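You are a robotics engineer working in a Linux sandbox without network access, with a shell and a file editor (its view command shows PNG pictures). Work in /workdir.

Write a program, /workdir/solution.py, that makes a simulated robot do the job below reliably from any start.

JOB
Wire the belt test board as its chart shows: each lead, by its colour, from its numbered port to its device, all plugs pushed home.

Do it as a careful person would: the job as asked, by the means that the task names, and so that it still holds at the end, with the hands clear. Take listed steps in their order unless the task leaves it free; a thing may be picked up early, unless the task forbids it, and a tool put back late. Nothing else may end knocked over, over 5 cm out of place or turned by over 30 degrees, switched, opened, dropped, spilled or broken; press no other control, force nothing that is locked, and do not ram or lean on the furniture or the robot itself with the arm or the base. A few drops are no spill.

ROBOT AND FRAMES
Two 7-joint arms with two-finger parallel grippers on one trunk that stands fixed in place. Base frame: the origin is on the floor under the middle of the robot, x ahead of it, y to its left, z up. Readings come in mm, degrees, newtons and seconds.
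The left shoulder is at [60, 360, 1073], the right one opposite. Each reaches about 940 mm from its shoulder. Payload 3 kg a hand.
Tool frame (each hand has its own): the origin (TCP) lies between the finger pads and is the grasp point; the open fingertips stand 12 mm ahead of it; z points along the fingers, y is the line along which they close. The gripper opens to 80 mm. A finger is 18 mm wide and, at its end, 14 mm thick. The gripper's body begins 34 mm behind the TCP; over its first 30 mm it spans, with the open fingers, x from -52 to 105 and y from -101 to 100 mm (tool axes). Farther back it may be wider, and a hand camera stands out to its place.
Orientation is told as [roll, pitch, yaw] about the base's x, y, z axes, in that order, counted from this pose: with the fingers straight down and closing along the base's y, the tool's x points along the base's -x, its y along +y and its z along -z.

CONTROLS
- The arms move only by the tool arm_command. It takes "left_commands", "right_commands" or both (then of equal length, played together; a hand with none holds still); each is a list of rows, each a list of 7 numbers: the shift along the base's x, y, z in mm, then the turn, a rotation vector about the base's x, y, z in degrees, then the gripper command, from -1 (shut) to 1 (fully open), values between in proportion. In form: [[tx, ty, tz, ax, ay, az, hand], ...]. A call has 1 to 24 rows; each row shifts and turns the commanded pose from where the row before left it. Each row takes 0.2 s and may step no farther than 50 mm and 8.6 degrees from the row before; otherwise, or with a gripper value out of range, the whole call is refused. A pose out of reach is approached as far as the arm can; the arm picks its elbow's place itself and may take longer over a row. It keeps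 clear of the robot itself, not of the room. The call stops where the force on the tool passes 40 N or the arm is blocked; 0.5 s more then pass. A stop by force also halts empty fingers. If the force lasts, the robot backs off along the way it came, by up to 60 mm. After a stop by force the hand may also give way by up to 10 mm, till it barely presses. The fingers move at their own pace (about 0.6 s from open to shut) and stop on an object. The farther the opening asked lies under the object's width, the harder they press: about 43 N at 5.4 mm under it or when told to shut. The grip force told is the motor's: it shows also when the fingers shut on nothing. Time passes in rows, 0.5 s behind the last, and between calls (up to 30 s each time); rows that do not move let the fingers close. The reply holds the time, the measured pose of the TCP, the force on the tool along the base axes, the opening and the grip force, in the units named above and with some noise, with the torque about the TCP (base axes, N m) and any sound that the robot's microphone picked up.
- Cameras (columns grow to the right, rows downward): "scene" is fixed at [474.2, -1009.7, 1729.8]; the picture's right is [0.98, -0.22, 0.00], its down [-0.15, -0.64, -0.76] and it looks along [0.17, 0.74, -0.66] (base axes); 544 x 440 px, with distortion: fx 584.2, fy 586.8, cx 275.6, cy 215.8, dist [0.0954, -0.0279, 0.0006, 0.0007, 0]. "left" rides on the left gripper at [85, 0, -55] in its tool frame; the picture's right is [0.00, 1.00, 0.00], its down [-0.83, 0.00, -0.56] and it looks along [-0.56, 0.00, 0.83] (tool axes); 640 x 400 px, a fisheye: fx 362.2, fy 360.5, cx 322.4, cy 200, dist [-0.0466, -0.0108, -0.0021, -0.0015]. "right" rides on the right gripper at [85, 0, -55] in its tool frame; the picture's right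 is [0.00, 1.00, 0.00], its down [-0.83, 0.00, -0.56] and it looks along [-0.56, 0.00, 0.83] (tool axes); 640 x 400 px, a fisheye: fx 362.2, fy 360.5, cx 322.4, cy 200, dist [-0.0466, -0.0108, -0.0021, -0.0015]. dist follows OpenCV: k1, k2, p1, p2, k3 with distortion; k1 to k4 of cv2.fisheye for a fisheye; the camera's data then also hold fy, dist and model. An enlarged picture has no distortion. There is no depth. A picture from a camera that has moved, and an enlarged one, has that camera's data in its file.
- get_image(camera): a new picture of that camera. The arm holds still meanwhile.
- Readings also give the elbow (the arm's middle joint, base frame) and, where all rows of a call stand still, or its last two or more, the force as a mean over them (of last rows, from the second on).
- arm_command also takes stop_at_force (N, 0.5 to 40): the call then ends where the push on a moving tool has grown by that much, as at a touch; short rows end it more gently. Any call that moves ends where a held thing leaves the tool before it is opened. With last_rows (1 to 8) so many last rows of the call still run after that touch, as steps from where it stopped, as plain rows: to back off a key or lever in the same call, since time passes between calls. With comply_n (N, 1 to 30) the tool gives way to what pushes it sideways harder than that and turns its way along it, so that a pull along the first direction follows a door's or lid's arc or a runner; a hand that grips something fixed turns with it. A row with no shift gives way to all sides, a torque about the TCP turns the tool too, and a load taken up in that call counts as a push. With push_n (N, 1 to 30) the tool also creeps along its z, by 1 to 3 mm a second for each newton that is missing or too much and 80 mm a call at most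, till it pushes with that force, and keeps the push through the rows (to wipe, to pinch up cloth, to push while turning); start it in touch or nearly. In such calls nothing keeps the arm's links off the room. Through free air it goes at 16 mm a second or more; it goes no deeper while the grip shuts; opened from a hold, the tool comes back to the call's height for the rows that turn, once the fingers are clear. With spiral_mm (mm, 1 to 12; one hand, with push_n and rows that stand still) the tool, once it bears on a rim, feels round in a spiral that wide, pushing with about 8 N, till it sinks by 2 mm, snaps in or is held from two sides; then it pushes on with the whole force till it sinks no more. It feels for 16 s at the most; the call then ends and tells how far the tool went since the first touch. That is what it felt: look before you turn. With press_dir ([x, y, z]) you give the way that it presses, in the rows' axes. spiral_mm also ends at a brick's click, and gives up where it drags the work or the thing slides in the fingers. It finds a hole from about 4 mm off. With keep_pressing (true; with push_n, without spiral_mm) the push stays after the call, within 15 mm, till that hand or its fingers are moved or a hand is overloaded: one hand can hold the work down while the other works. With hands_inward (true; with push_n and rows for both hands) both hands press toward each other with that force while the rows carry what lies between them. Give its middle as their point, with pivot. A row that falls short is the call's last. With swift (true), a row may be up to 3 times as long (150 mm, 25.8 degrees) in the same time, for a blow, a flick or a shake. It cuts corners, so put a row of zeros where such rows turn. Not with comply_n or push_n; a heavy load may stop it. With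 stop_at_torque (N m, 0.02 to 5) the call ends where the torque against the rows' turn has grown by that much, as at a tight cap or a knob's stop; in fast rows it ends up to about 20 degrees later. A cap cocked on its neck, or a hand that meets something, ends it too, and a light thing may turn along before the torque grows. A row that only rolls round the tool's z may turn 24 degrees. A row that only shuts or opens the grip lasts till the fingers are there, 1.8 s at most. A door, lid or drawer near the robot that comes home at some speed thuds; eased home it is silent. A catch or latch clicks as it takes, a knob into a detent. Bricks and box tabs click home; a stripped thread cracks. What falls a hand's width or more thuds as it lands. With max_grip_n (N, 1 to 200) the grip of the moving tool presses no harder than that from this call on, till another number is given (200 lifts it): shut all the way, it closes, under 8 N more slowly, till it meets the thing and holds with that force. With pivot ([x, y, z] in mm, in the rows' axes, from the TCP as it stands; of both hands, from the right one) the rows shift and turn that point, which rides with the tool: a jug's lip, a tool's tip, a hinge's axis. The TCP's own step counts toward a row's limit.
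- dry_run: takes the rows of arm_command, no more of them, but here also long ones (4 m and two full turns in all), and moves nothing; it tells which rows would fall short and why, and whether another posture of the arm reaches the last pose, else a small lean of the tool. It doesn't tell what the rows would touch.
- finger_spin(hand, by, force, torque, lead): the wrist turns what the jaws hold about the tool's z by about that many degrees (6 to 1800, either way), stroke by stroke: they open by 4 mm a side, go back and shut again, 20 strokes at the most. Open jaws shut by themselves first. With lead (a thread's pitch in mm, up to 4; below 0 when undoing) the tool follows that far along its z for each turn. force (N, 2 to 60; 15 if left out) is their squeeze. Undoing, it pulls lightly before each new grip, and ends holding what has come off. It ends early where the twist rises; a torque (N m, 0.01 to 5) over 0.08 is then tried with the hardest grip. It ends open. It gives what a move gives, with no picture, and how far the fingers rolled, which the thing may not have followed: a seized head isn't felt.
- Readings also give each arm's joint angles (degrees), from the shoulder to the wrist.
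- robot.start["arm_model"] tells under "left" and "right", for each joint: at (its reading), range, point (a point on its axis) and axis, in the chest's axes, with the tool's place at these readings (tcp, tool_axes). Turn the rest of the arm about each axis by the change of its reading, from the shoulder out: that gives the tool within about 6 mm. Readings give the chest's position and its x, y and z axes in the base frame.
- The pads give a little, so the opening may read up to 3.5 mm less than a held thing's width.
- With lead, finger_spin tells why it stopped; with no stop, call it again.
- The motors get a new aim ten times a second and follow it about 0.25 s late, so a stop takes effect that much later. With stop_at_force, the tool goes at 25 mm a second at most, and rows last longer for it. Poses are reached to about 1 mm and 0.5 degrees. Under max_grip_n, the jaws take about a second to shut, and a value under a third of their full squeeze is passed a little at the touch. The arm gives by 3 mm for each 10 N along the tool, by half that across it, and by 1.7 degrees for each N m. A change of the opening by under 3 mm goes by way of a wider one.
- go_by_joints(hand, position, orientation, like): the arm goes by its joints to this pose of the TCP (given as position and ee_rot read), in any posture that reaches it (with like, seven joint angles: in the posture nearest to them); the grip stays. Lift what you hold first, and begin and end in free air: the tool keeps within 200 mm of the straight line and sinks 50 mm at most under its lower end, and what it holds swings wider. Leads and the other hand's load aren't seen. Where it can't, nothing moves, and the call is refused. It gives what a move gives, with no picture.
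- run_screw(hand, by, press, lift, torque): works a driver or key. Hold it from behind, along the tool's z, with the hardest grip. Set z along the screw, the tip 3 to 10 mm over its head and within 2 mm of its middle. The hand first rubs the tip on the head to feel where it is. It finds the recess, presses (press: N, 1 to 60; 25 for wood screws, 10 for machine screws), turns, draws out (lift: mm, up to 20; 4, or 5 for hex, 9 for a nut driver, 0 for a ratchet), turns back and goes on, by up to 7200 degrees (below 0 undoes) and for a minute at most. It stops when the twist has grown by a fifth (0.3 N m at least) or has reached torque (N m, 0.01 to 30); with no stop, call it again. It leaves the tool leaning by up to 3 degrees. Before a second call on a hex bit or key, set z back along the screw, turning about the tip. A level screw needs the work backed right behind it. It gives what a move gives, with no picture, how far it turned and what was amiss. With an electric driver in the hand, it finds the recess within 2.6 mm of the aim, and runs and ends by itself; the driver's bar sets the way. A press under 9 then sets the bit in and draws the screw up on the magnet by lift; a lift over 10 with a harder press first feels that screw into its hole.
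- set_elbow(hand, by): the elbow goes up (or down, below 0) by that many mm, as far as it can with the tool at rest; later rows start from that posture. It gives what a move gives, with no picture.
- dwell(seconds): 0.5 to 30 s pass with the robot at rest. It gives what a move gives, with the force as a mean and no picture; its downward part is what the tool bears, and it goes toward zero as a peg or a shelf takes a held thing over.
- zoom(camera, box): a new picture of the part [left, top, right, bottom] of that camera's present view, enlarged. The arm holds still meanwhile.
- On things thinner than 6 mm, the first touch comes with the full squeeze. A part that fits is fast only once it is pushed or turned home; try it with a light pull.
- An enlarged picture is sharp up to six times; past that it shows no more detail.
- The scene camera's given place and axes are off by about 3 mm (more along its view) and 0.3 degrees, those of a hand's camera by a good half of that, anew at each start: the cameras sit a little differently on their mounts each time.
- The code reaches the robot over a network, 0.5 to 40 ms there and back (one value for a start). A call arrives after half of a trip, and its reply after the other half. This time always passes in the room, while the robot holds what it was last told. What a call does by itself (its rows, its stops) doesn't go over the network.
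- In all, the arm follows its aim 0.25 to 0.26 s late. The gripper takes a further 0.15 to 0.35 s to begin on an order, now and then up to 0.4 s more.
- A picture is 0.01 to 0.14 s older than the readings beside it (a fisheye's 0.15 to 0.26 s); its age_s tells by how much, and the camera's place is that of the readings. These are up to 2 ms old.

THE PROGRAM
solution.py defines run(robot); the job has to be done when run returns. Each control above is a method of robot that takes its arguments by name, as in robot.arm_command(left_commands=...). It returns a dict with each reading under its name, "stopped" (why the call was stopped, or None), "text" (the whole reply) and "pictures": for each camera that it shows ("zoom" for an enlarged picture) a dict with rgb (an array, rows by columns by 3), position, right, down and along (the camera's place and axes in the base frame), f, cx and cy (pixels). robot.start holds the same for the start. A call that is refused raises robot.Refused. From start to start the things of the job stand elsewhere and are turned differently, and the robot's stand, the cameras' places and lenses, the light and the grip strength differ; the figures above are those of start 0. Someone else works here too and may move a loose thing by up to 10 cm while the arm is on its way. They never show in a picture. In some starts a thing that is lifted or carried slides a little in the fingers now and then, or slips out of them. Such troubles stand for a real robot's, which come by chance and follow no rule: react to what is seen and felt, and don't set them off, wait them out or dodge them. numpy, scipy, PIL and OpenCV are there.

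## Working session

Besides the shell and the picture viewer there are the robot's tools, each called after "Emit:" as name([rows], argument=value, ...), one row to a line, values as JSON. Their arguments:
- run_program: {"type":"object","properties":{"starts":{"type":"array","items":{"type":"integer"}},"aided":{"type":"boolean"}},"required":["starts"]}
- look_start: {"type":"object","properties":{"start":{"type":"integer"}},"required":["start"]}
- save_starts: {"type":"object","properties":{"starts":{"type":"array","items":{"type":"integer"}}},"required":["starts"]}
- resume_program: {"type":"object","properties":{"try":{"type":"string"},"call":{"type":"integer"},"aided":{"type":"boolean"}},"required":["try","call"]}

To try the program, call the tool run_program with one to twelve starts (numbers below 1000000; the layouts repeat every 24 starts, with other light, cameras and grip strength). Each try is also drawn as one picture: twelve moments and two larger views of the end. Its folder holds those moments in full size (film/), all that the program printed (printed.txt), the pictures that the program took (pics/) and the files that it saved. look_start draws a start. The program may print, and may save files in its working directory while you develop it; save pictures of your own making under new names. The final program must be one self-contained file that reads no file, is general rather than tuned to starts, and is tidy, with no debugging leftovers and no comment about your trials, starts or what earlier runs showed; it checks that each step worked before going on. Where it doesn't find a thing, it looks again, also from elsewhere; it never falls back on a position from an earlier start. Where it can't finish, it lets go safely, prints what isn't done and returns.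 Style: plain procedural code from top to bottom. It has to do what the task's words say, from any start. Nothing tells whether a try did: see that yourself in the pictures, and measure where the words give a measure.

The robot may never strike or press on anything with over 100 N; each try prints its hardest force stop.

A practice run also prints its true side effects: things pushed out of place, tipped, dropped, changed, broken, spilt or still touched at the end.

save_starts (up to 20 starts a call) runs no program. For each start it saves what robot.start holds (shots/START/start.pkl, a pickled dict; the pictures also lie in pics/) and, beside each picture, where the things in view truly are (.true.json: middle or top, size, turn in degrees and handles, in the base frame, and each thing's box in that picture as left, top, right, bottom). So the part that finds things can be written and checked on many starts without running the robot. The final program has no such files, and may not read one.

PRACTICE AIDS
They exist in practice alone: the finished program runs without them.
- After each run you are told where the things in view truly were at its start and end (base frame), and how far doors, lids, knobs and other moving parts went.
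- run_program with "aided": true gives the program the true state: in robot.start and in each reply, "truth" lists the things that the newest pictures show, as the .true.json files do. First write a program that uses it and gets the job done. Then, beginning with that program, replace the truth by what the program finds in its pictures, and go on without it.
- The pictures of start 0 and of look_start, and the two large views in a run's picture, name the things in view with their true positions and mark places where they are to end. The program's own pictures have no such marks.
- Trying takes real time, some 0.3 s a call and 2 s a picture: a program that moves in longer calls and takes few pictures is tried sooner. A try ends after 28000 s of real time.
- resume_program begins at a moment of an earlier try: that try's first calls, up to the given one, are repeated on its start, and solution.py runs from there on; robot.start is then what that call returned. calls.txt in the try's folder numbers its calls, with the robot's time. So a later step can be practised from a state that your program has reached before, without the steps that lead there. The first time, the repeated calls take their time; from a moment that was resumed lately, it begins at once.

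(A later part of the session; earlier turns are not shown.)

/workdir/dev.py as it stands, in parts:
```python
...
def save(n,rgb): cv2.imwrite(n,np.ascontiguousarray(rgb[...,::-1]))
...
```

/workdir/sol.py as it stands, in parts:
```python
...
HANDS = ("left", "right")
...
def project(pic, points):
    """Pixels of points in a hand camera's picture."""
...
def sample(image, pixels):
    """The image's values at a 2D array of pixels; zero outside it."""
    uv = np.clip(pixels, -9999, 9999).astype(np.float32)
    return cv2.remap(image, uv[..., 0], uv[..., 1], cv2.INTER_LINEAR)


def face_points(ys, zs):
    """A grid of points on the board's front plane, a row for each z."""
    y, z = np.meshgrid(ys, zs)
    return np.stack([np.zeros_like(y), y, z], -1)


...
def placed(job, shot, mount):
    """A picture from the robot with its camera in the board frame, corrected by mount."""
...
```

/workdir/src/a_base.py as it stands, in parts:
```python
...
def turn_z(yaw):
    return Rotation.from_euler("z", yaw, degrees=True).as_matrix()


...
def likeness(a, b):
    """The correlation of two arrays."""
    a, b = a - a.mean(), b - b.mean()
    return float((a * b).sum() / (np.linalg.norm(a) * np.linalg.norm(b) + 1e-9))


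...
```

```bash
cd /workdir && cat src/b_board.py && cat solution.py && cat dev.py && cat sheet.py
```

```text
# ---------------------------------------------------------------- finding the board

def dark_spots(grey):
    """Middles of small, round, solid dark spots."""
    smooth = cv2.GaussianBlur(grey, (0, 0), 0.8)
    around = cv2.morphologyEx(smooth, cv2.MORPH_CLOSE, np.ones((21, 21), np.uint8))
    count, labels, stats, middles = cv2.connectedComponentsWithStats((smooth < 0.62 * around).astype(np.uint8))
    width, height, area = stats[:, 2], stats[:, 3], stats[:, 4]
    good = (area >= 8) & (area < 420) & (area > 0.6 * width * height)
    good &= np.maximum(width, height) < 2.5 * np.minimum(width, height)
    return middles[good]


def find_ports(pic):
    """The middle port's place and the board's yaw, from the row of holes over number labels."""
    spots = dark_spots(pic.grey)
    lines = rays(pic, spots)
    level = lines / np.maximum(-lines[:, 2:], 1e-3)
    offsets = (PORTS // 2 - np.arange(PORTS)) * PORT_PITCH
    grid = face_points(np.arange(-100.0, 101), np.arange(-42.0, 14))
    aside = np.abs(grid[..., 1, None] - offsets).min(-1)
    height = grid[..., 2] + SOCKET_Z
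    pattern = 0.5 * ((aside < 10) & (height > LABEL_Z[0]) & (height < LABEL_Z[1]))
    pattern -= np.hypot(aside, grid[..., 2]) < HOLE_RADIUS
    best, best_score = None, 0.45
    for first in level:
        for last in level:
            span = first - last
            if span[1] <= 1.5 * abs(span[0]):
                continue
            drop = np.ptp(offsets) / np.linalg.norm(span)
            if not 40 < drop < 450:
                continue
            middle = pic.position + drop * (first + last) / 2
            holes = project(pic, middle + offsets[:, None] * unit(span))
            if np.linalg.norm(holes[:, None] - spots, axis=-1).min(1).max() > 2.0:
                continue
            yaw = np.degrees(np.arctan2(-span[0], span[1]))
            score = likeness(pattern, sample(pic.grey, project(pic, middle + grid @ turn_z(yaw).T)))
            if score > best_score:
                best, best_score = (middle, yaw), score
    return best


def locate_board(job):
    """Looks for the junction box from one place after another and takes up the board frame."""
    for hand, place, lean in (("left", (600, 30, 950), 25), ("right", (600, -30, 950), 25),
                              ("left", (600, 160, 980), 25), ("right", (600, -160, 980), 25),
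                              ("left", (520, 60, 1020), 20), ("right", (520, -60, 1020), 20)):
        move(job, hand, [(np.array(place, float), 0.0, lean)], rest=2)
        found = find_ports(look(job, hand))
        if found:
            job.origin, job.board_yaw = found[0] - [0, 0, SOCKET_Z], found[1]
            return hand
        park(job, hand)
    raise GiveUp("the junction box wasn't found")


def park(job, hand):
    """Takes the hand up and out of the other one's way."""
    rest = to_board(job, [480.0, 380.0 * SIDE[hand], 1000.0])
    place, (yaw, lean, _) = pose(job, hand)
    if np.linalg.norm(place - rest) > 30:
        above = np.array([place[0], place[1], max(place[2], rest[2] - 110)])
        move(job, hand, [(above, yaw, lean), (rest, 0.0, 0.0)])


import sys,time,pickle; sys.path.insert(0,'/workdir')
from sol import *
def run(robot):
    t0=time.time()
    job=new_job(robot)
    park(job,'right')
    h=locate_board(job); print(h,job.origin,job.board_yaw,t0%10000)
    out={'origin':job.origin,'yaw':job.board_yaw,'shots':[],'chart':[],'top':[]}
    for h in HANDS:
        s=SIDE[h]
        for x,y,z,yaw,lean in ((-95,50,160,0,32),(-95,280,160,0,32),(-85,200,110,-35,10),(-85,130,110,35,10),(-150,130,130,0,55)):
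            move(job,h,[(np.array([x,s*y,z],float),s*yaw,lean)],rest=2)
            out['shots'].append(shoot(job,h))
        move(job,h,[(np.array([-160,s*30,290.]),0,45)],rest=2)
        out['chart'].append(shoot(job,h,[150,30,490,370]))
        for y in (110,340):
            move(job,h,[(np.array([-170,s*y,260.]),0,0)],rest=2)
            out['top'].append(shoot(job,h))
        park(job,h)
    print(time.time()-t0)
    pickle.dump(out,open('out.pkl','wb'))
import numpy as np, cv2, pickle, json
from scipy.spatial.transform import Rotation as Rot
R0=np.diag([-1.,1,-1])
def ori(roll=0,pitch=0,yaw=0): return Rot.from_euler('xyz',[roll,pitch,yaw],degrees=True).as_matrix()@R0
def cam_R(c): return np.array([c['right'],c['down'],c['along']],float)
def project(c,P):
    q=(np.asarray(P,float)-np.array(c['position']))@cam_R(c).T
    m=c.get('model')
    if m=='fisheye':
        r=np.hypot(q[...,0],q[...,1])+1e-12; t=np.arctan2(r,q[...,2]); k=c['dist']
        s=t*(1+k[0]*t**2+k[1]*t**4+k[2]*t**6+k[3]*t**8)/r
        x,y=q[...,0]*s,q[...,1]*s
    else:
        x,y=q[...,0]/q[...,2],q[...,1]/q[...,2]
        if m=='radial':
            k=c['dist']; r2=x*x+y*y; s=1+k[0]*r2+k[1]*r2**2+k[4]*r2**3
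            x,y=x*s+2*k[2]*x*y+k[3]*(r2+2*x*x),y*s+k[2]*(r2+2*y*y)+2*k[3]*x*y
    return np.stack([c['f']*x+c['cx'],c.get('fy',c['f'])*y+c['cy']],-1)
def rays(c,uv):
    uv=np.asarray(uv,float)
    x=(uv[...,0]-c['cx'])/c['f']; y=(uv[...,1]-c['cy'])/c.get('fy',c['f'])
    m=c.get('model')
    if m=='fisheye':
        k=c['dist']; td=np.hypot(x,y)+1e-12; t=td.copy()
        for _ in range(20): t=td/(1+k[0]*t**2+k[1]*t**4+k[2]*t**6+k[3]*t**8)
        d=np.stack([x/td*np.sin(t),y/td*np.sin(t),np.cos(t)],-1)
    else:
        if m=='radial':
            p=cv2.undistortPoints(np.stack([x,y],-1).reshape(-1,1,2),np.eye(3),np.array(c['dist'])).reshape(uv.shape); x,y=p[...,0],p[...,1]
        d=np.stack([x,y,np.ones_like(x)],-1); d/=np.linalg.norm(d,axis=-1,keepdims=True)
    return d@cam_R(c)
def triang(obs):
    A=np.zeros((3,3));b=np.zeros(3)
    for c,uv in obs:
        d=rays(c,uv); M=np.eye(3)-np.outer(d,d); A+=M; b+=M@np.array(c['position'])
    return np.linalg.solve(A,b)
def loadpic(path):
    c=json.load(open(path.replace('.png','.json'))); c['rgb']=cv2.imread(path)[...,::-1].copy(); return c
def ortho(c,o,ex,ey,w,h,s):
    u,v=np.meshgrid(np.arange(int(w*s))/s,np.arange(int(h*s))/s)
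    P=np.array(o,float)+u[...,None]*np.array(ex,float)+v[...,None]*np.array(ey,float)
    uv=project(c,P).astype(np.float32)
    return cv2.remap(c['rgb'],uv[...,0],uv[...,1],cv2.INTER_LINEAR)
def save(n,rgb): cv2.imwrite(n,np.ascontiguousarray(rgb[...,::-1]))
class D:
    def __init__(s,robot):
        s.r=robot; s.last=robot.start; s.grip={'left':1,'right':1}; s.log=[]
    def pose(s,h): return np.array(s.last[h+'_position']),ori(*s.last[h+'_ee_rot'])
    def cmd(s,h,rows,**kw):
        s.last=s.r.arm_command(**{h+'_commands':[[float(x) for x in r] for r in rows]},**kw); return s.last
    def move(s,h,p,R=None,step=40,fix=1,**kw):
        for it in range(1+fix):
            p0,Ra=s.pose(h); d=np.array(p)-p0
            w=np.zeros(3) if R is None else Rot.from_matrix(R@Ra.T).as_rotvec(degrees=True)
            if it and np.linalg.norm(d)<.4 and np.linalg.norm(w)<.3: break
            n=int(max(1,np.ceil(np.linalg.norm(d)/step),np.ceil(np.linalg.norm(w)/8)))
            left=n
            while left:
                k=min(24,left); left-=k
                r=s.cmd(h,[[*(d/n),*(w/n),s.grip[h]]]*k,**kw)
                if r['stopped']: print('STOP',r['stopped']); return r
        return s.last
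    def hand(s,h,g,**kw):
        s.grip[h]=g; return s.cmd(h,[[0,0,0,0,0,0,g]],**kw)
    def pic(s,h,tag=''):
        r=s.r.get_image(camera=h); s.log.append((tag,r,s.last)); return r['pictures'][h]
    def zoom(s,h,box,tag=''):
        r=s.r.zoom(camera=h,box=[int(b) for b in box]); s.log.append((tag,r,s.last)); return r['pictures']['zoom']
    def zoom_at(s,h,c,P,half,tag=''):
        u,v=project(c,P); H,W=c['rgb'].shape[:2]
        return s.zoom(h,[max(0,u-half),max(0,v-half),min(W,u+half),min(H,v+half)],tag)
    def show(s,h,tag=''):
        r=s.last; print(tag,'t',r['t'],r[h+'_position'],r[h+'_ee_rot'],'F',r[h+'_force'],'T',r[h+'_torque'],'gap',r[h+'_finger_gap'],r[h+'_grip_force'],r['stopped'],[l for l in r['text'].split('\n') if not l.startswith(('left','right','chest','t:'))])
    def dump(s): pickle.dump(s.log,open('log.pkl','wb'))
import sys,glob,cv2,numpy as np
def sheet(files,out,cols=3,w=640,rot=False):
    ims=[]
    for f in files:
        im=cv2.imread(f)
        if rot: im=im[::-1,::-1]
        im=cv2.resize(im,(w,int(im.shape[0]*w/im.shape[1])),interpolation=cv2.INTER_AREA)
        cv2.putText(im,f.split('/')[-1][:-4],(5,18),0,.6,(0,255,255),2); ims.append(im)
    rows=[]
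    for i in range(0,len(ims),cols):
        r=ims[i:i+cols]; H=max(x.shape[0] for x in r)
        r=[np.pad(x,((0,H-x.shape[0]),(0,0),(0,0))) for x in r]; r=np.hstack(r)
        rows.append(np.pad(r,((0,0),(0,cols*w-r.shape[1]),(0,0))))
    cv2.imwrite(out,np.vstack(rows))
if __name__=='__main__':
    a=sys.argv; sheet(a[5:],a[1],int(a[2]),int(a[3]),a[4]=='r')
```

```bash
cd /workdir && ls runs/011_start0 runs/011_start0/pics && python3 sheet.py v/a.png 4 480 r $(ls runs/011_start0/pics/*.png | grep -v scene | tail -17)
```

```text
runs/011_start0:
calls.txt
film
film.png
out.pkl
pics
printed.txt
solution.py

runs/011_start0/pics:
000_left.json
000_left.png
000_right.json
000_right.png
000_scene.json
000_scene.png
003_left.json
003_left.png
006_left.json
006_left.png
008_left.json
008_left.png
010_left.json
010_left.png
013_left.json
013_left.png
015_left.json
015_left.png
018_zoom.json
018_zoom.png
020_left.json
020_left.png
022_left.json
022_left.png
026_right.json
026_right.png
029_right.json
029_right.png
031_right.json
031_right.png
034_right.json
034_right.png
036_right.json
036_right.png
039_zoom.json
039_zoom.png
041_right.json
041_right.png
043_right.json
043_right.png
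```

View /workdir/v/a.png

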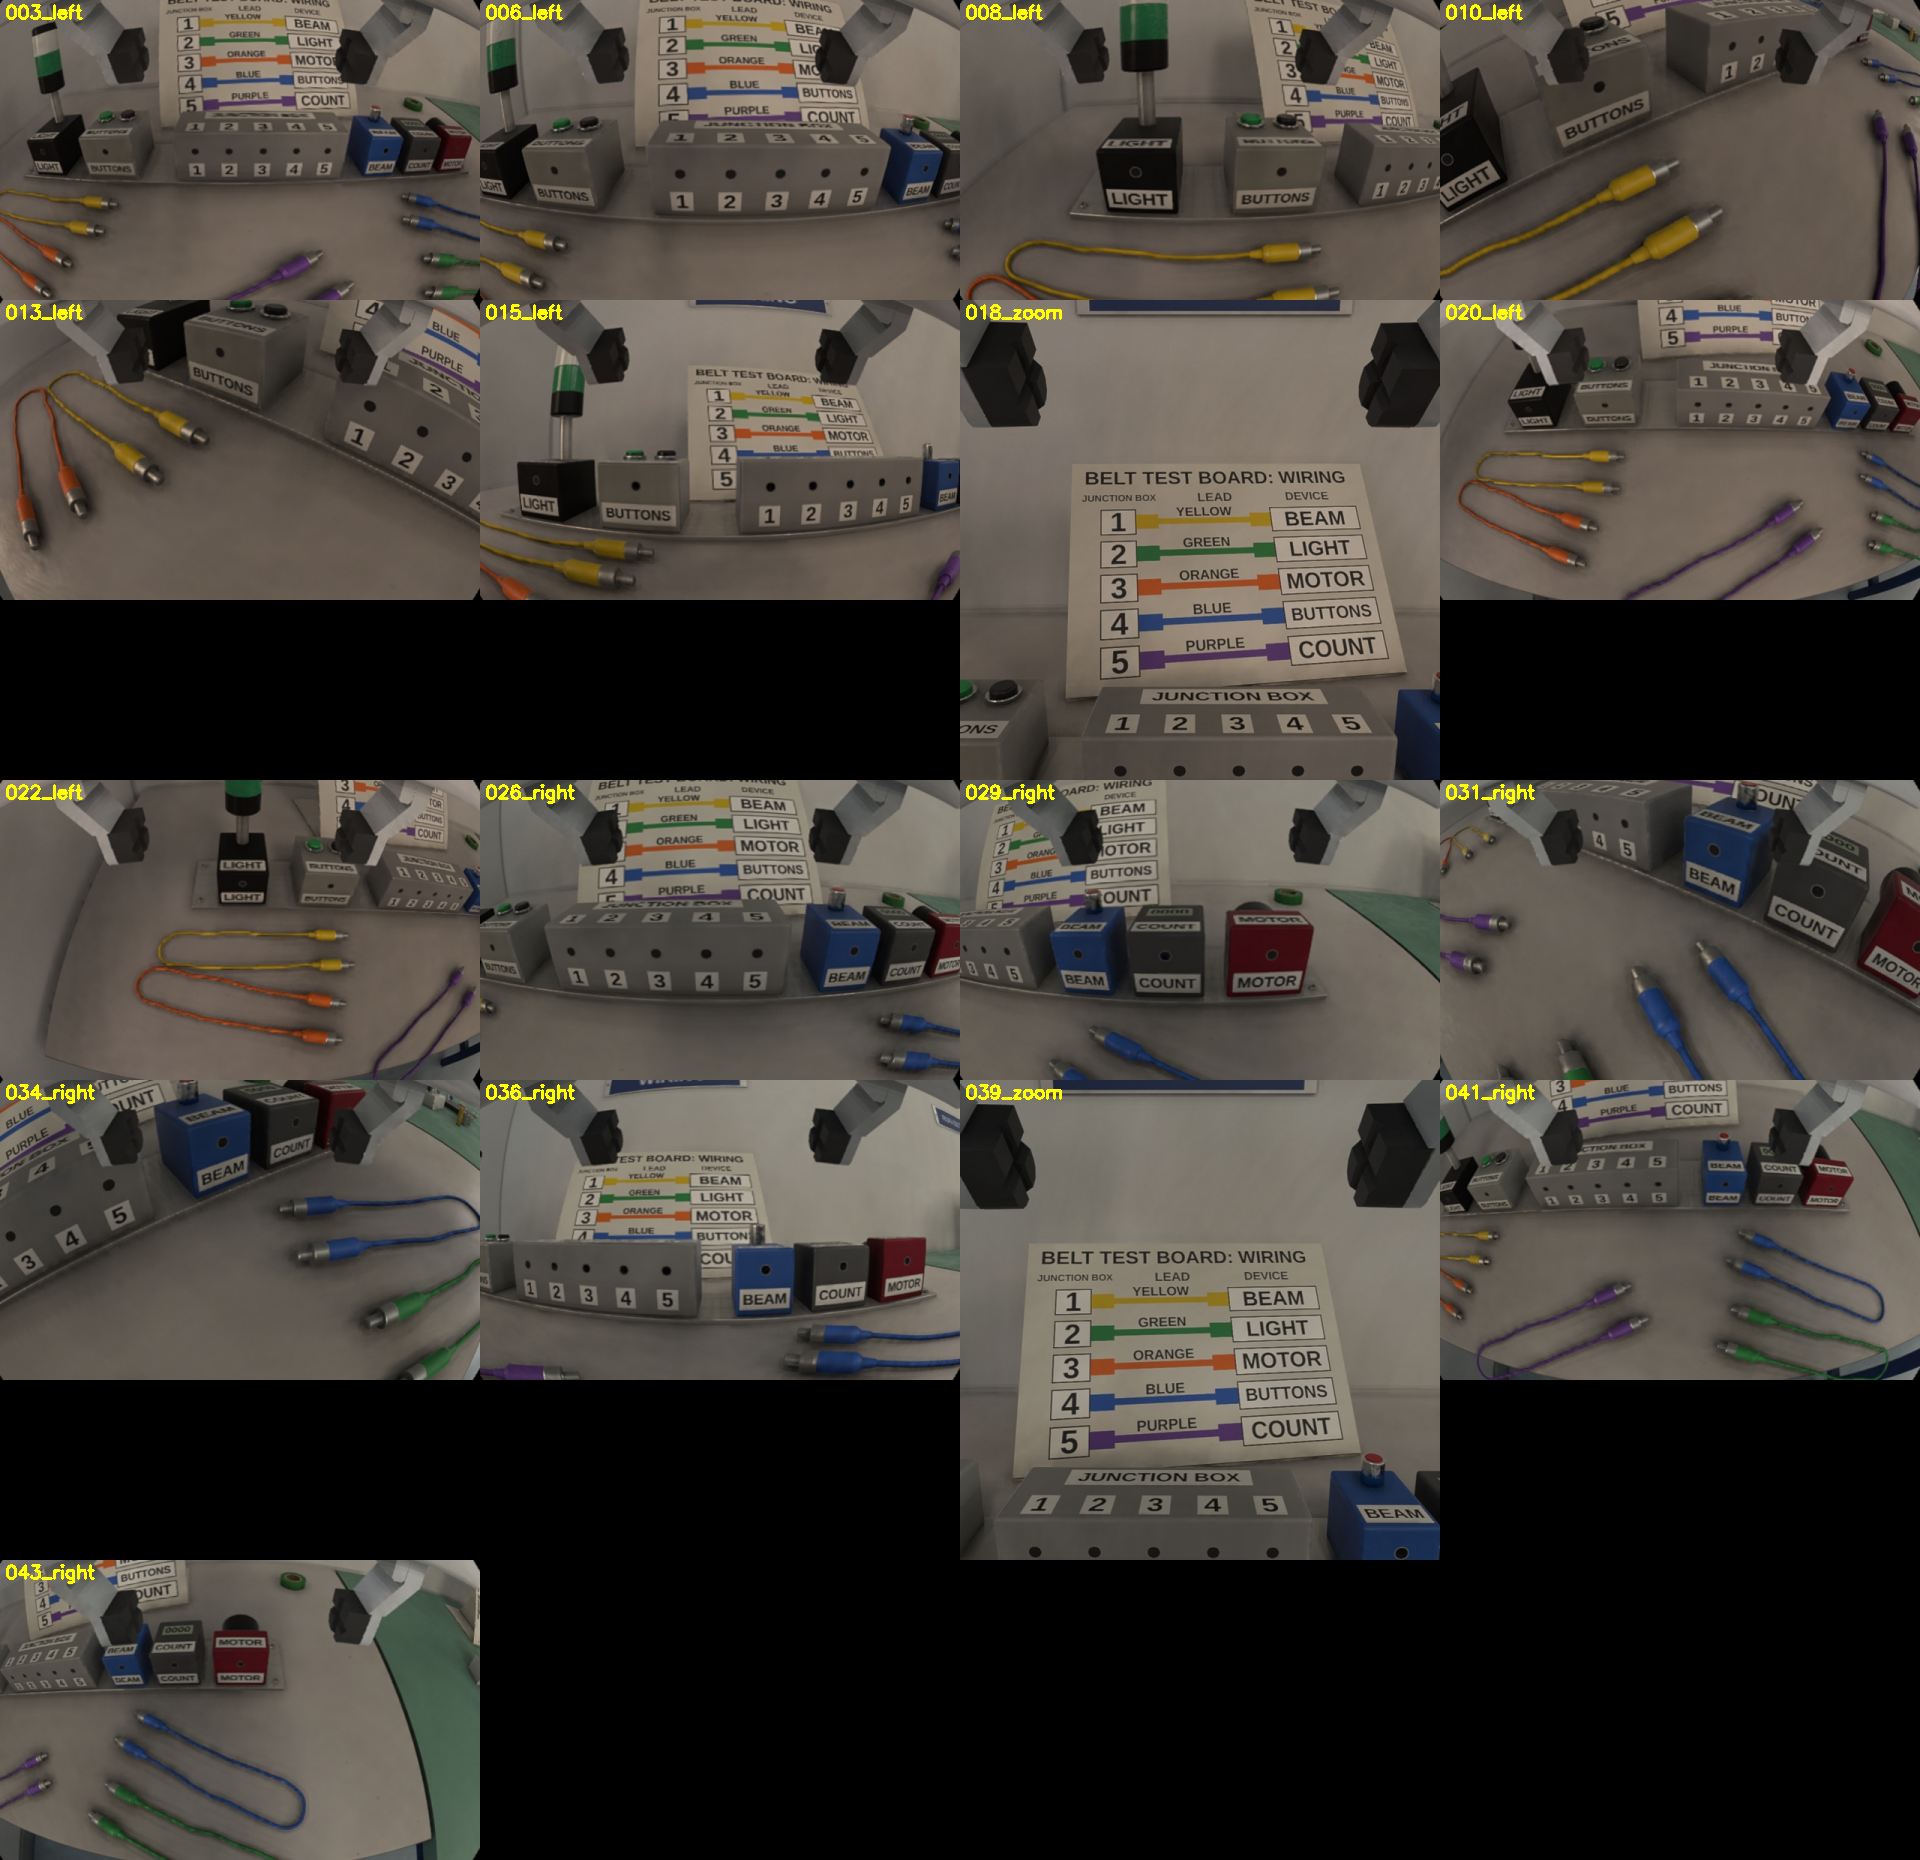

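```bash
cd /workdir && cat > t1.py <<'E'
import pickle,sys,numpy as np,cv2
from sol import *
from dev import save
def load(n):
    o=pickle.load(open(f'runs/011_start{n}/out.pkl','rb'))
    job=Record(origin=o['origin'],board_yaw=o['yaw'],mount={h:np.zeros(6) for h in HANDS})
    return job,o
if __name__=='__main__':
    rows=[]
    for n in (0,12):
        job,o=load(n)
        for s in o['shots']:
            p=placed(job,s,np.zeros(6))
            g=face_points(np.arange(420,-420,-.5),np.arange(75,0,-.5))
            rows.append(sample(p.rgb,project(p,g)))
    im=np.vstack(rows); save('v/a.png',cv2.resize(im,None,fx=.75,fy=.6,interpolation=cv2.INTER_AREA))
E
python3 t1.py
```

```text
(no output)
```

View /workdir/v/a.png

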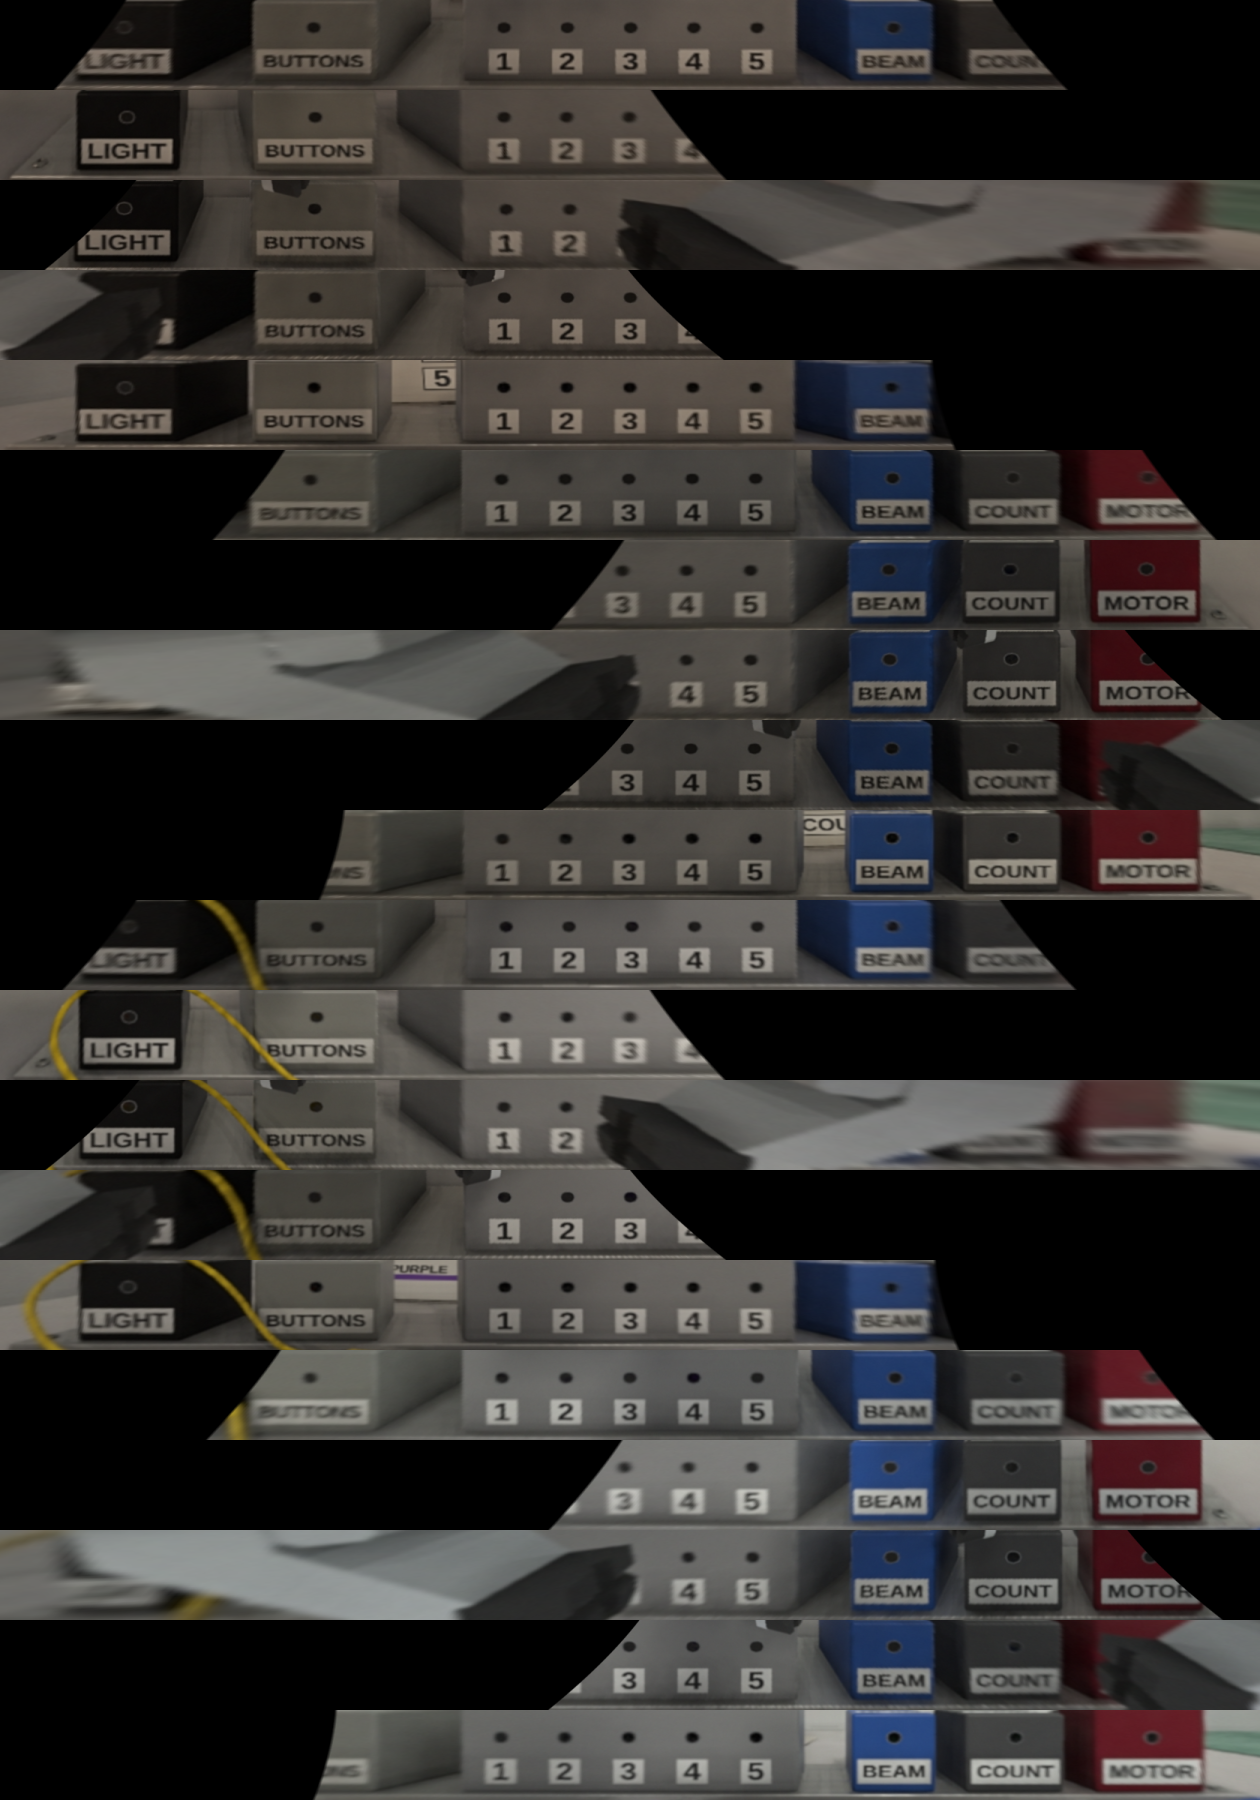

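```bash
cd /workdir && cat > t2.py <<'E'
from t1 import *
def find_holes(pic):
    ys, zs = np.arange(-480.0, 480, 0.5), np.arange(0.0, 72, 0.5)
    pixels = project(pic, face_points(ys, zs))
    face = np.log(sample(pic.grey, pixels) + 6.0)
    r = np.hypot(*np.mgrid[-7:7.1:0.5, -7:7.1:0.5])
    ring = np.exp(-((r - HOLE_RADIUS - 0.7) / 0.7) ** 2)
    disc = np.exp(-((r - HOLE_RADIUS + 1.3) / 0.9) ** 2)
    score = cv2.filter2D(face, -1, ring / ring.sum() - disc / disc.sum())
    sharp = np.minimum(*(np.linalg.norm(np.gradient(pixels, axis=a), axis=-1) for a in (0, 1))) * 2
    inside = ((pixels > 12) & (pixels < np.array(pic.grey.shape[::-1]) - 12)).all(-1)
    peak = (score == ndimage.maximum_filter(score, (31, 61))) & (score > 0.08) & inside & (sharp > 0.6)
    holes = []
    for i, j in zip(*np.nonzero(peak & (np.abs(zs - SOCKET_Z) < 7)[:, None])):
        if not 20 <= j < len(ys) - 20: continue
        under = face[i - 90:i, j - 16:j + 17]
        label = np.percentile(under[16:48], 75) - np.median(under[58:74])
        patch = face[i-14:i+15, j-14:j+15]
        sym = likeness(patch[r<5.6], patch[::-1, ::-1][r<5.6])
        offset = [0.25 * (a - c) / (a - 2 * b + c) for a, b, c in (score[i, j - 1:j + 2], score[i - 1:i + 2, j])]
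        holes.append((ys[j] + offset[0], zs[i] + offset[1], score[i,j], label, sym, sharp[i,j]))
    return holes
if __name__=='__main__':
    for n in (0,12):
        job,o=load(n)
        for k,s in enumerate(o['shots']):
            p=placed(job,s,np.zeros(6))
            print(n,k,' | '.join('%.1f %.1f s%.2f l%.2f y%.2f r%.1f'%h for h in sorted(find_holes(p))))
E
python3 t2.py
```

```text
0 0 -205.7 50.3 s0.26 l1.01 y-0.03 r0.6 | -175.5 51.9 s0.49 l0.71 y0.98 r0.7 | -84.4 52.0 s0.88 l0.43 y0.99 r1.1 | -42.3 52.0 s0.88 l0.43 y0.97 r1.3 | -0.2 52.1 s0.86 l0.44 y0.95 r1.4 | 42.0 52.1 s0.85 l0.48 y0.98 r1.4 | 84.2 52.1 s0.84 l0.46 y0.94 r1.4 | 137.0 55.3 s0.19 l0.33 y0.18 r1.4 | 211.1 52.3 s0.76 l0.33 y0.94 r1.0
0 1 42.5 52.6 s0.64 l0.44 y0.98 r0.7 | 84.2 52.5 s0.72 l0.45 y0.97 r0.8 | 151.9 49.0 s0.16 l0.28 y0.19 r1.1 | 210.1 52.5 s0.88 l0.38 y0.99 r1.4 | 335.5 52.5 s0.41 l1.93 y0.94 r1.4
0 2 0.6 54.8 s0.27 l-0.06 y-0.43 r0.7 | 40.3 50.7 s0.63 l0.43 y0.95 r0.8 | 82.7 50.7 s0.72 l0.45 y0.92 r1.0 | 150.9 50.2 s0.14 l0.29 y0.07 r1.5 | 210.5 51.1 s0.96 l0.38 y0.95 r1.6 | 292.5 48.0 s0.20 l0.49 y0.02 r1.6
0 3 0.0 52.2 s0.97 l0.47 y0.96 r1.5 | 42.0 52.2 s0.94 l0.48 y0.95 r1.6 | 84.0 52.2 s0.98 l0.44 y0.96 r1.6 | 140.8 57.5 s0.12 l0.33 y0.29 r1.6 | 147.6 46.6 s0.11 l0.35 y0.44 r1.5 | 210.2 52.2 s0.77 l0.35 y0.94 r1.3 | 310.6 56.1 s0.09 l1.57 y0.18 r0.8
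0 4 -113.3 55.3 s0.20 l0.54 y-0.11 r0.7 | -83.6 52.2 s0.98 l0.44 y0.94 r0.8 | -41.6 52.1 s1.17 l0.44 y0.92 r0.9 | 0.3 52.2 s1.25 l0.46 y0.95 r1.1 | 42.2 52.2 s1.22 l0.45 y0.86 r1.3 | 84.4 52.1 s1.34 l0.46 y0.90 r1.4 | 210.8 52.0 s1.23 l0.35 y0.90 r1.3 | 258.5 48.3 s0.32 l1.23 y-0.18 r1.1 | 336.7 52.1 s0.15 l1.76 y0.81 r0.8 | 365.5 54.4 s0.26 l1.69 y-0.22 r0.7
0 5 -289.9 49.2 s0.27 l1.25 y0.03 r0.7 | -255.2 52.0 s0.37 l0.92 y0.97 r0.8 | -205.2 58.7 s0.30 l1.01 y0.01 r1.0 | -174.9 51.7 s0.68 l0.73 y0.97 r1.2 | -124.6 50.1 s0.16 l0.35 y-0.10 r1.4 | -83.5 51.4 s0.88 l0.43 y0.98 r1.4 | -41.2 51.2 s0.89 l0.41 y0.91 r1.4 | 1.1 51.1 s0.82 l0.42 y0.99 r1.4 | 43.4 50.9 s0.80 l0.47 y0.98 r1.3 | 85.9 50.6 s0.81 l0.44 y0.97 r1.1 | 116.4 45.6 s0.18 l0.16 y-0.15 r1.0
0 6 -344.2 50.9 s0.52 l1.14 y0.94 r1.4 | -253.2 50.6 s0.77 l0.92 y0.90 r1.4 | -216.7 52.8 s0.11 l0.42 y-0.40 r1.4 | -172.4 50.4 s0.58 l0.78 y0.97 r1.3 | -80.1 49.8 s0.70 l0.45 y0.97 r0.8 | -37.4 49.7 s0.63 l0.42 y0.97 r0.7
0 7 -300.7 49.9 s0.28 l0.55 y0.14 r1.6 | -254.1 50.9 s0.77 l0.96 y0.95 r1.7 | -213.8 56.5 s0.15 l0.43 y-0.42 r1.7 | -172.9 50.6 s0.67 l0.79 y0.97 r1.5 | -142.2 46.1 s0.16 l0.39 y-0.08 r1.4 | -80.2 50.2 s0.73 l0.41 y0.92 r1.0 | -37.3 50.2 s0.63 l0.42 y0.97 r0.8 | 1.4 50.1 s0.19 l0.03 y-0.49 r0.7
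0 8 -289.6 53.0 s0.25 l1.19 y-0.10 r0.8 | -254.9 51.4 s0.43 l0.93 y0.94 r1.0 | -204.6 51.9 s0.30 l1.12 y-0.18 r1.3 | -174.4 51.4 s0.76 l0.78 y0.94 r1.5 | -127.7 53.0 s0.17 l0.26 y-0.03 r1.6 | -82.8 51.3 s0.91 l0.46 y0.91 r1.6 | -40.3 51.3 s0.89 l0.45 y0.93 r1.6 | 2.0 51.3 s0.92 l0.45 y0.95 r1.5
0 9 -345.1 52.2 s0.52 l1.10 y0.90 r0.8 | -290.7 57.7 s0.23 l0.92 y-0.33 r1.0 | -254.8 51.9 s0.82 l0.92 y0.93 r1.1 | -217.9 55.1 s0.16 l0.58 y-0.47 r1.3 | -174.6 51.8 s1.14 l0.72 y0.95 r1.4 | -83.2 51.5 s1.33 l0.40 y0.95 r1.4 | -41.0 51.4 s1.10 l0.43 y0.94 r1.3 | 1.1 51.3 s1.16 l0.44 y0.94 r1.1 | 43.1 51.0 s0.84 l0.46 y0.85 r0.9 | 85.3 51.0 s0.69 l0.41 y0.96 r0.8
12 0 -204.5 49.7 s0.18 l0.81 y-0.06 r0.6 | -174.8 53.0 s0.48 l0.74 y0.97 r0.7 | -84.6 53.0 s0.78 l0.41 y0.98 r1.1 | -42.9 53.0 s0.82 l0.42 y0.96 r1.3 | -1.0 53.0 s0.94 l0.46 y0.99 r1.4 | 40.9 53.0 s0.81 l0.47 y0.99 r1.4 | 82.9 52.9 s0.89 l0.49 y0.96 r1.4 | 134.1 58.2 s0.16 l0.32 y0.27 r1.4 | 208.9 52.8 s0.64 l0.32 y0.95 r1.0 | 253.3 47.7 s0.55 l0.26 y0.74 r0.8
12 1 42.0 52.6 s0.65 l0.40 y0.99 r0.7 | 83.5 52.5 s0.69 l0.45 y0.99 r0.8 | 151.4 48.5 s0.15 l0.30 y0.22 r1.2 | 209.1 52.6 s0.82 l0.34 y0.98 r1.4 | 334.0 52.7 s0.30 l1.77 y0.91 r1.4
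12 2 -16.7 52.5 s0.24 l0.13 y-0.17 r0.6 | 14.8 58.0 s0.29 l0.02 y-0.37 r0.7 | 16.6 48.8 s0.22 l0.77 y-0.39 r0.7 | 42.7 52.5 s0.65 l0.42 y0.95 r0.9 | 84.2 52.6 s0.68 l0.45 y0.96 r1.1 | 150.3 52.5 s0.14 l0.37 y0.05 r1.5 | 209.5 52.9 s0.82 l0.37 y0.95 r1.6
12 3 -0.1 52.5 s1.25 l0.43 y0.97 r1.5 | 41.9 52.5 s0.94 l0.44 y0.98 r1.7 | 83.9 52.4 s1.05 l0.46 y0.98 r1.7 | 144.6 51.1 s0.14 l0.36 y0.49 r1.6 | 210.3 52.4 s0.62 l0.34 y0.97 r1.3 | 313.6 51.6 s0.10 l1.64 y-0.34 r0.7
12 4 -113.6 51.1 s0.18 l0.66 y-0.22 r0.7 | -83.7 52.2 s0.80 l0.40 y0.96 r0.8 | -41.9 52.2 s1.02 l0.40 y0.92 r0.9 | -0.1 52.3 s1.08 l0.43 y0.96 r1.1 | 41.8 52.2 s1.07 l0.44 y0.80 r1.3 | 83.5 52.3 s1.20 l0.44 y0.95 r1.4 | 111.8 50.2 s0.13 l0.06 y0.08 r1.4 | 209.6 52.6 s1.05 l0.32 y0.97 r1.3 | 256.5 48.7 s0.49 l-0.09 y0.45 r1.1 | 280.6 57.9 s0.33 l-0.07 y-0.31 r1.0
12 5 -257.2 51.9 s0.23 l0.82 y0.82 r0.8 | -207.3 50.7 s0.18 l0.59 y-0.05 r1.0 | -176.6 52.0 s0.57 l0.71 y0.99 r1.2 | -124.5 51.3 s0.17 l0.33 y0.03 r1.4 | -84.7 52.0 s0.69 l0.41 y0.98 r1.4 | -42.2 52.0 s1.01 l0.41 y0.98 r1.4 | 0.3 52.0 s0.69 l0.42 y0.95 r1.4 | 42.9 52.0 s0.73 l0.46 y0.97 r1.4 | 85.5 51.9 s0.71 l0.47 y0.97 r1.1 | 116.3 48.2 s0.16 l0.14 y-0.13 r1.0
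12 6 -377.1 53.7 s0.20 l1.10 y-0.23 r1.3 | -345.3 52.4 s0.37 l1.11 y0.93 r1.4 | -307.3 52.8 s0.18 l0.42 y-0.35 r1.4 | -283.7 49.0 s0.14 l0.65 y-0.13 r1.4 | -254.3 52.4 s0.50 l0.87 y0.94 r1.4 | -173.4 52.3 s0.46 l0.74 y0.97 r1.3 | -81.2 52.4 s0.58 l0.38 y0.98 r0.8 | -38.7 52.4 s0.47 l0.35 y0.98 r0.7
12 7 -302.0 53.1 s0.24 l0.52 y0.12 r1.6 | -284.3 56.7 s0.13 l0.94 y-0.15 r1.7 | -255.4 52.6 s0.79 l0.90 y0.95 r1.7 | -226.4 54.6 s0.13 l0.92 y-0.13 r1.6 | -207.3 52.1 s0.14 l0.40 y0.10 r1.6 | -174.1 52.5 s0.53 l0.77 y0.98 r1.5 | -143.4 51.2 s0.11 l0.45 y-0.26 r1.4 | -81.5 52.5 s0.63 l0.38 y0.99 r1.0 | -38.7 52.4 s0.55 l0.38 y0.98 r0.8 | 2.1 48.6 s0.17 l0.79 y-0.49 r0.7
12 8 -330.9 47.0 s0.11 l0.06 y-0.11 r0.7 | -256.4 52.9 s0.36 l0.82 y0.79 r1.0 | -175.8 52.9 s0.59 l0.74 y0.97 r1.5 | -129.5 53.2 s0.19 l0.27 y0.10 r1.6 | -84.1 53.0 s0.74 l0.46 y0.99 r1.7 | -41.7 53.0 s0.80 l0.41 y0.95 r1.7
12 9 -348.2 52.1 s0.38 l1.08 y0.95 r0.8 | -256.9 52.0 s0.67 l0.90 y0.84 r1.1 | -207.1 54.2 s0.13 l0.57 y-0.24 r1.3 | -175.9 52.1 s0.97 l0.70 y0.91 r1.4 | -112.5 52.2 s0.09 l0.09 y-0.03 r1.4 | -83.8 52.2 s1.14 l0.37 y0.88 r1.4 | -41.2 52.1 s0.95 l0.38 y0.76 r1.3 | 1.2 52.3 s0.88 l0.39 y0.94 r1.1 | 43.8 52.4 s0.64 l0.41 y0.92 r0.9 | 86.2 52.4 s0.53 l0.42 y0.97 r0.8
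```

```bash
cd /workdir && cat runs/011_start0/pics/006_left.json; echo; cat > t3.py <<'E'
from t1 import *
from t2 import find_holes
import json,glob
def adjust(job, shots, sel=None):
    seen=[]
    for k,s in enumerate(shots):
        p=placed(job,s,np.zeros(6))
        for y,z,sc,l,sy,r in find_holes(p):
            if sy>.8 and l>.2 and sc>.2: seen.append((k,y,project(p,np.array([0,y,z]))))
    ys=np.sort([s[1] for s in seen])
    groups=[g for g in np.split(ys,np.nonzero(np.diff(ys)>6)[0]+1)]
    places=np.array([np.median(g) for g in groups])
    which=[int(np.argmin(abs(places-s[1]))) for s in seen]
    ports=[int(np.argmin(abs(places-o))) for o in (84,42,0,-42,-84)]
    def res(x):
        mount={'left':x[0:6],'right':x[6:12]}
        v=places+x[16:]; v[ports]=(84,42,0,-42,-84)
        P=np.stack([0*v,v,0*v+SOCKET_Z],-1)@turn_z(x[15]).T+x[12:15]
        pics=[placed(job,s,mount[s['hand']]) for s in shots]
        r=[(project(pics[k],P[w])-px)/.25 for (k,_,px),w in zip(seen,which)]
        return np.concatenate([np.ravel(r),x[:12]/np.tile([1.2]*3+[.2]*3,2),x[12:]/30])
    f=optimize.least_squares(res,np.zeros(16+len(places)),loss='soft_l1',f_scale=2)
    r=res(f.x)[:2*len(seen)]*.25
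    cov=np.linalg.inv(f.jac.T@f.jac)
    return f.x,places+f.x[16:],r,np.sqrt(np.diag(cov)),[len(g) for g in groups]
np.set_printoptions(precision=2,suppress=True,linewidth=170)
for n in (0,1,7,12,13,18):
    job,o=load(n)
    x,v,r,sd,cnt=adjust(job,o['shots'])
    t=json.load(open(glob.glob(f'shots/{n}/pics/*scene.true.json')[0]))
    print(n,'rms',r.std().round(3),np.abs(r).max().round(2),'org',job.origin+turn_z(job.board_yaw)@x[12:15],'yaw %.2f'%(job.board_yaw+x[15]),v,cnt)
    print('  ',x[:12]); 
print(sd)
print(t)
E
python3 t3.py
```

```text
{"position": [588.3, 52.2, 898.6], "right": [-0.0048, 1.0, -0.0005], "down": [0.4001, 0.0024, 0.9165], "along": [0.9164, 0.0043, -0.4001], "f": 362.2, "cx": 322.4, "cy": 200.0, "fy": 360.5, "dist": [-0.0466, -0.0108, -0.0021, -0.0015], "model": "fisheye", "age_s": 0.21}
0 rms 0.31 1.93 org [784.77   0.39 739.49] yaw -0.04 [-344.07 -254.45 -174.7   -83.25  -41.03    0.69   42.17   84.23  210.53  335.6 ] [2, 5, 6, 7, 7, 6, 7, 7, 5, 1]
   [ 1.11 -0.5  -0.73  0.41  0.26 -0.01 -0.34  0.73 -0.17  0.21  0.11 -0.25]
1 rms 0.369 0.89 org [785.43   0.77 739.2 ] yaw -0.16 [-343.97 -254.52 -174.65  -84.    -42.19   -0.64   41.18   83.55  209.56  334.5 ] [2, 5, 6, 7, 7, 6, 7, 7, 5, 1]
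   [-0.09  0.4   3.54  0.3   0.1  -0.    1.68 -0.54  2.45  0.06  0.19  0.05]
7 rms 0.313 0.92 org [785.14 -50.53 739.52] yaw -0.07 [-345.72 -255.34 -175.15  -80.01  -37.78    0.06   41.46   83.68  209.4   334.  ] [2, 5, 6, 7, 7, 5, 7, 7, 5, 1]
   [ 2.32 -0.46  2.54 -0.28  0.11  0.4  -0.8   0.4   1.82 -0.02  0.25  0.03]
12 rms 0.434 1.02 org [785.77  -0.01 738.38] yaw -0.16 [-344.32 -254.42 -174.69  -83.78  -41.79   -0.08   42.34   83.9   210.36  334.88] [2, 4, 6, 7, 6, 5, 6, 7, 5, 1]
   [-0.06 -1.73 -0.44  0.21  0.13 -0.04 -0.85 -0.55  2.12 -0.07  0.05 -0.02]
13 rms 0.308 1.24 org [785.42  -0.42 739.53] yaw -0.17 [-345.07 -254.92 -175.04  -82.61  -40.66    0.69   41.78   83.49  210.33  335.51] [2, 4, 6, 7, 7, 6, 7, 7, 5, 1]
   [ 3.05  1.15 -0.87 -0.    0.07  0.11  1.04  1.07 -0.79 -0.08  0.06  0.03]
18 rms 0.502 1.51 org [783.79  99.99 739.76] yaw 0.12 [-344.49 -254.48 -174.65  -84.12  -41.87    0.49   42.36   84.19  210.04  334.39] [2, 5, 6, 7, 7, 6, 7, 7, 5, 1]
   [-1.26  1.69 -3.43 -0.09 -0.34 -0.05  1.06  1.76 -0.32 -0.12 -0.13 -0.  ]
[ 0.35  0.38  0.26  0.09  0.08  0.03  0.29  0.26  0.17  0.07  0.05  0.02  0.1   0.18  0.31  0.03  0.21  0.14  0.13 30.   30.   30.   30.   30.    0.19  0.23]
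{'time_s': 0.0, 'things': [{'name': 'yellow lead', 'centre': [692.0, 475.0, 743.0], 'corners': [[705.0, 566.0, 742.0], [670.0, 568.0, 742.0], [672.0, 366.0, 747.0], [720.0, 368.0, 747.0]], 'top_z': 747.0}, {'name': 'yellow plug', 'centre': [674.0, 333.0, 747.0], 'size': [15.0, 15.0, 51.0], 'yaw': 3.0, 'tilt': 90, 'foot_top_z': [740.0, 755.0], 'box': [252, 159, 259, 172]}, {'name': 'yellow plug', 'centre': [721.0, 335.0, 747.0], 'size': [15.0, 15.0, 51.0], 'yaw': -178.0, 'tilt': 90, 'foot_top_z': [740.0, 755.0], 'box': [266, 155, 276, 169]}, {'name': 'green lead', 'centre': [692.0, -325.0, 744.0], 'corners': [[690.0, -215.0, 747.0], [661.0, -416.0, 745.0], [693.0, -420.0, 743.0], [737.0, -224.0, 747.0]], 'top_z': 747.0, 'box': [334, 327, 392, 442]}, {'name': 'green plug', 'centre': [696.0, -182.0, 747.0], 'size': [15.0, 15.0, 51.0], 'yaw': 169.0, 'tilt': 90, 'foot_top_z': [739.0, 756.0], 'box': [326, 302, 338, 331]}, {'name': 'green plug', 'centre': [743.0, -191.0, 747.0], 'size': [15.0, 15.0, 51.0], 'yaw': 169.0, 'tilt': 90, 'foot_top_z': [739.0, 756.0], 'box': [351, 300, 364, 328]}, {'name': 'orange lead', 'centre': [620.0, 504.0, 743.0], 'corners': [[611.0, 599.0, 742.0], [585.0, 400.0, 747.0], [633.0, 395.0, 747.0], [646.0, 592.0, 742.0]], 'top_z': 747.0, 'box': [213, 121, 236, 157]}, {'name': 'orange plug', 'centre': [582.0, 366.0, 747.0], 'size': [15.0, 15.0, 51.0], 'yaw': -5.0, 'tilt': 90, 'foot_top_z': [740.0, 755.0], 'box': [215, 156, 222, 170]}, {'name': 'orange plug', 'centre': [629.0, 361.0, 747.0], 'size': [15.0, 15.0, 51.0], 'yaw': 174.0, 'tilt': 90, 'foot_top_z': [740.0, 755.0], 'box': [233, 155, 238, 169]}, {'name': 'blue lead', 'centre': [684.0, -221.0, 743.0], 'corners': [[675.0, -111.0, 747.0], [654.0, -311.0, 742.0], [692.0, -309.0, 742.0], [722.0, -118.0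, 747.0]], 'top_z': 747.0, 'box': [307, 285, 360, 387]}, {'name': 'blue plug', 'centre': [679.0, -78.0, 747.0], 'size': [15.0, 15.0, 51.0], 'yaw': 172.0, 'tilt': 90, 'foot_top_z': [740.0, 755.0], 'box': [300, 265, 311, 289]}, {'name': 'blue plug', 'centre': [727.0, -84.0, 747.0], 'size': [15.0, 15.0, 51.0], 'yaw': 171.0, 'tilt': 90, 'foot_top_z': [740.0, 755.0], 'box': [323, 263, 334, 287]}, {'name': 'purple lead', 'centre': [676.0, 155.0, 743.0], 'corners': [[714.0, 242.0, 742.0], [594.0, 80.0, 747.0], [633.0, 53.0, 747.0], [741.0, 219.0, 742.0]], 'top_z': 747.0, 'box': [247, 183, 292, 236]}, {'name': 'purple plug', 'centre': [575.0, 53.0, 747.0], 'size': [15.0, 15.0, 51.0], 'yaw': -35.0, 'tilt': 90, 'foot_top_z': [740.0, 755.0], 'box': [235, 230, 248, 250]}, {'name': 'purple plug', 'centre': [614.0, 25.0, 747.0], 'size': [15.0, 15.0, 51.0], 'yaw': 144.0, 'tilt': 90, 'foot_top_z': [740.0, 755.0], 'box': [256, 235, 268, 256]}]}
```

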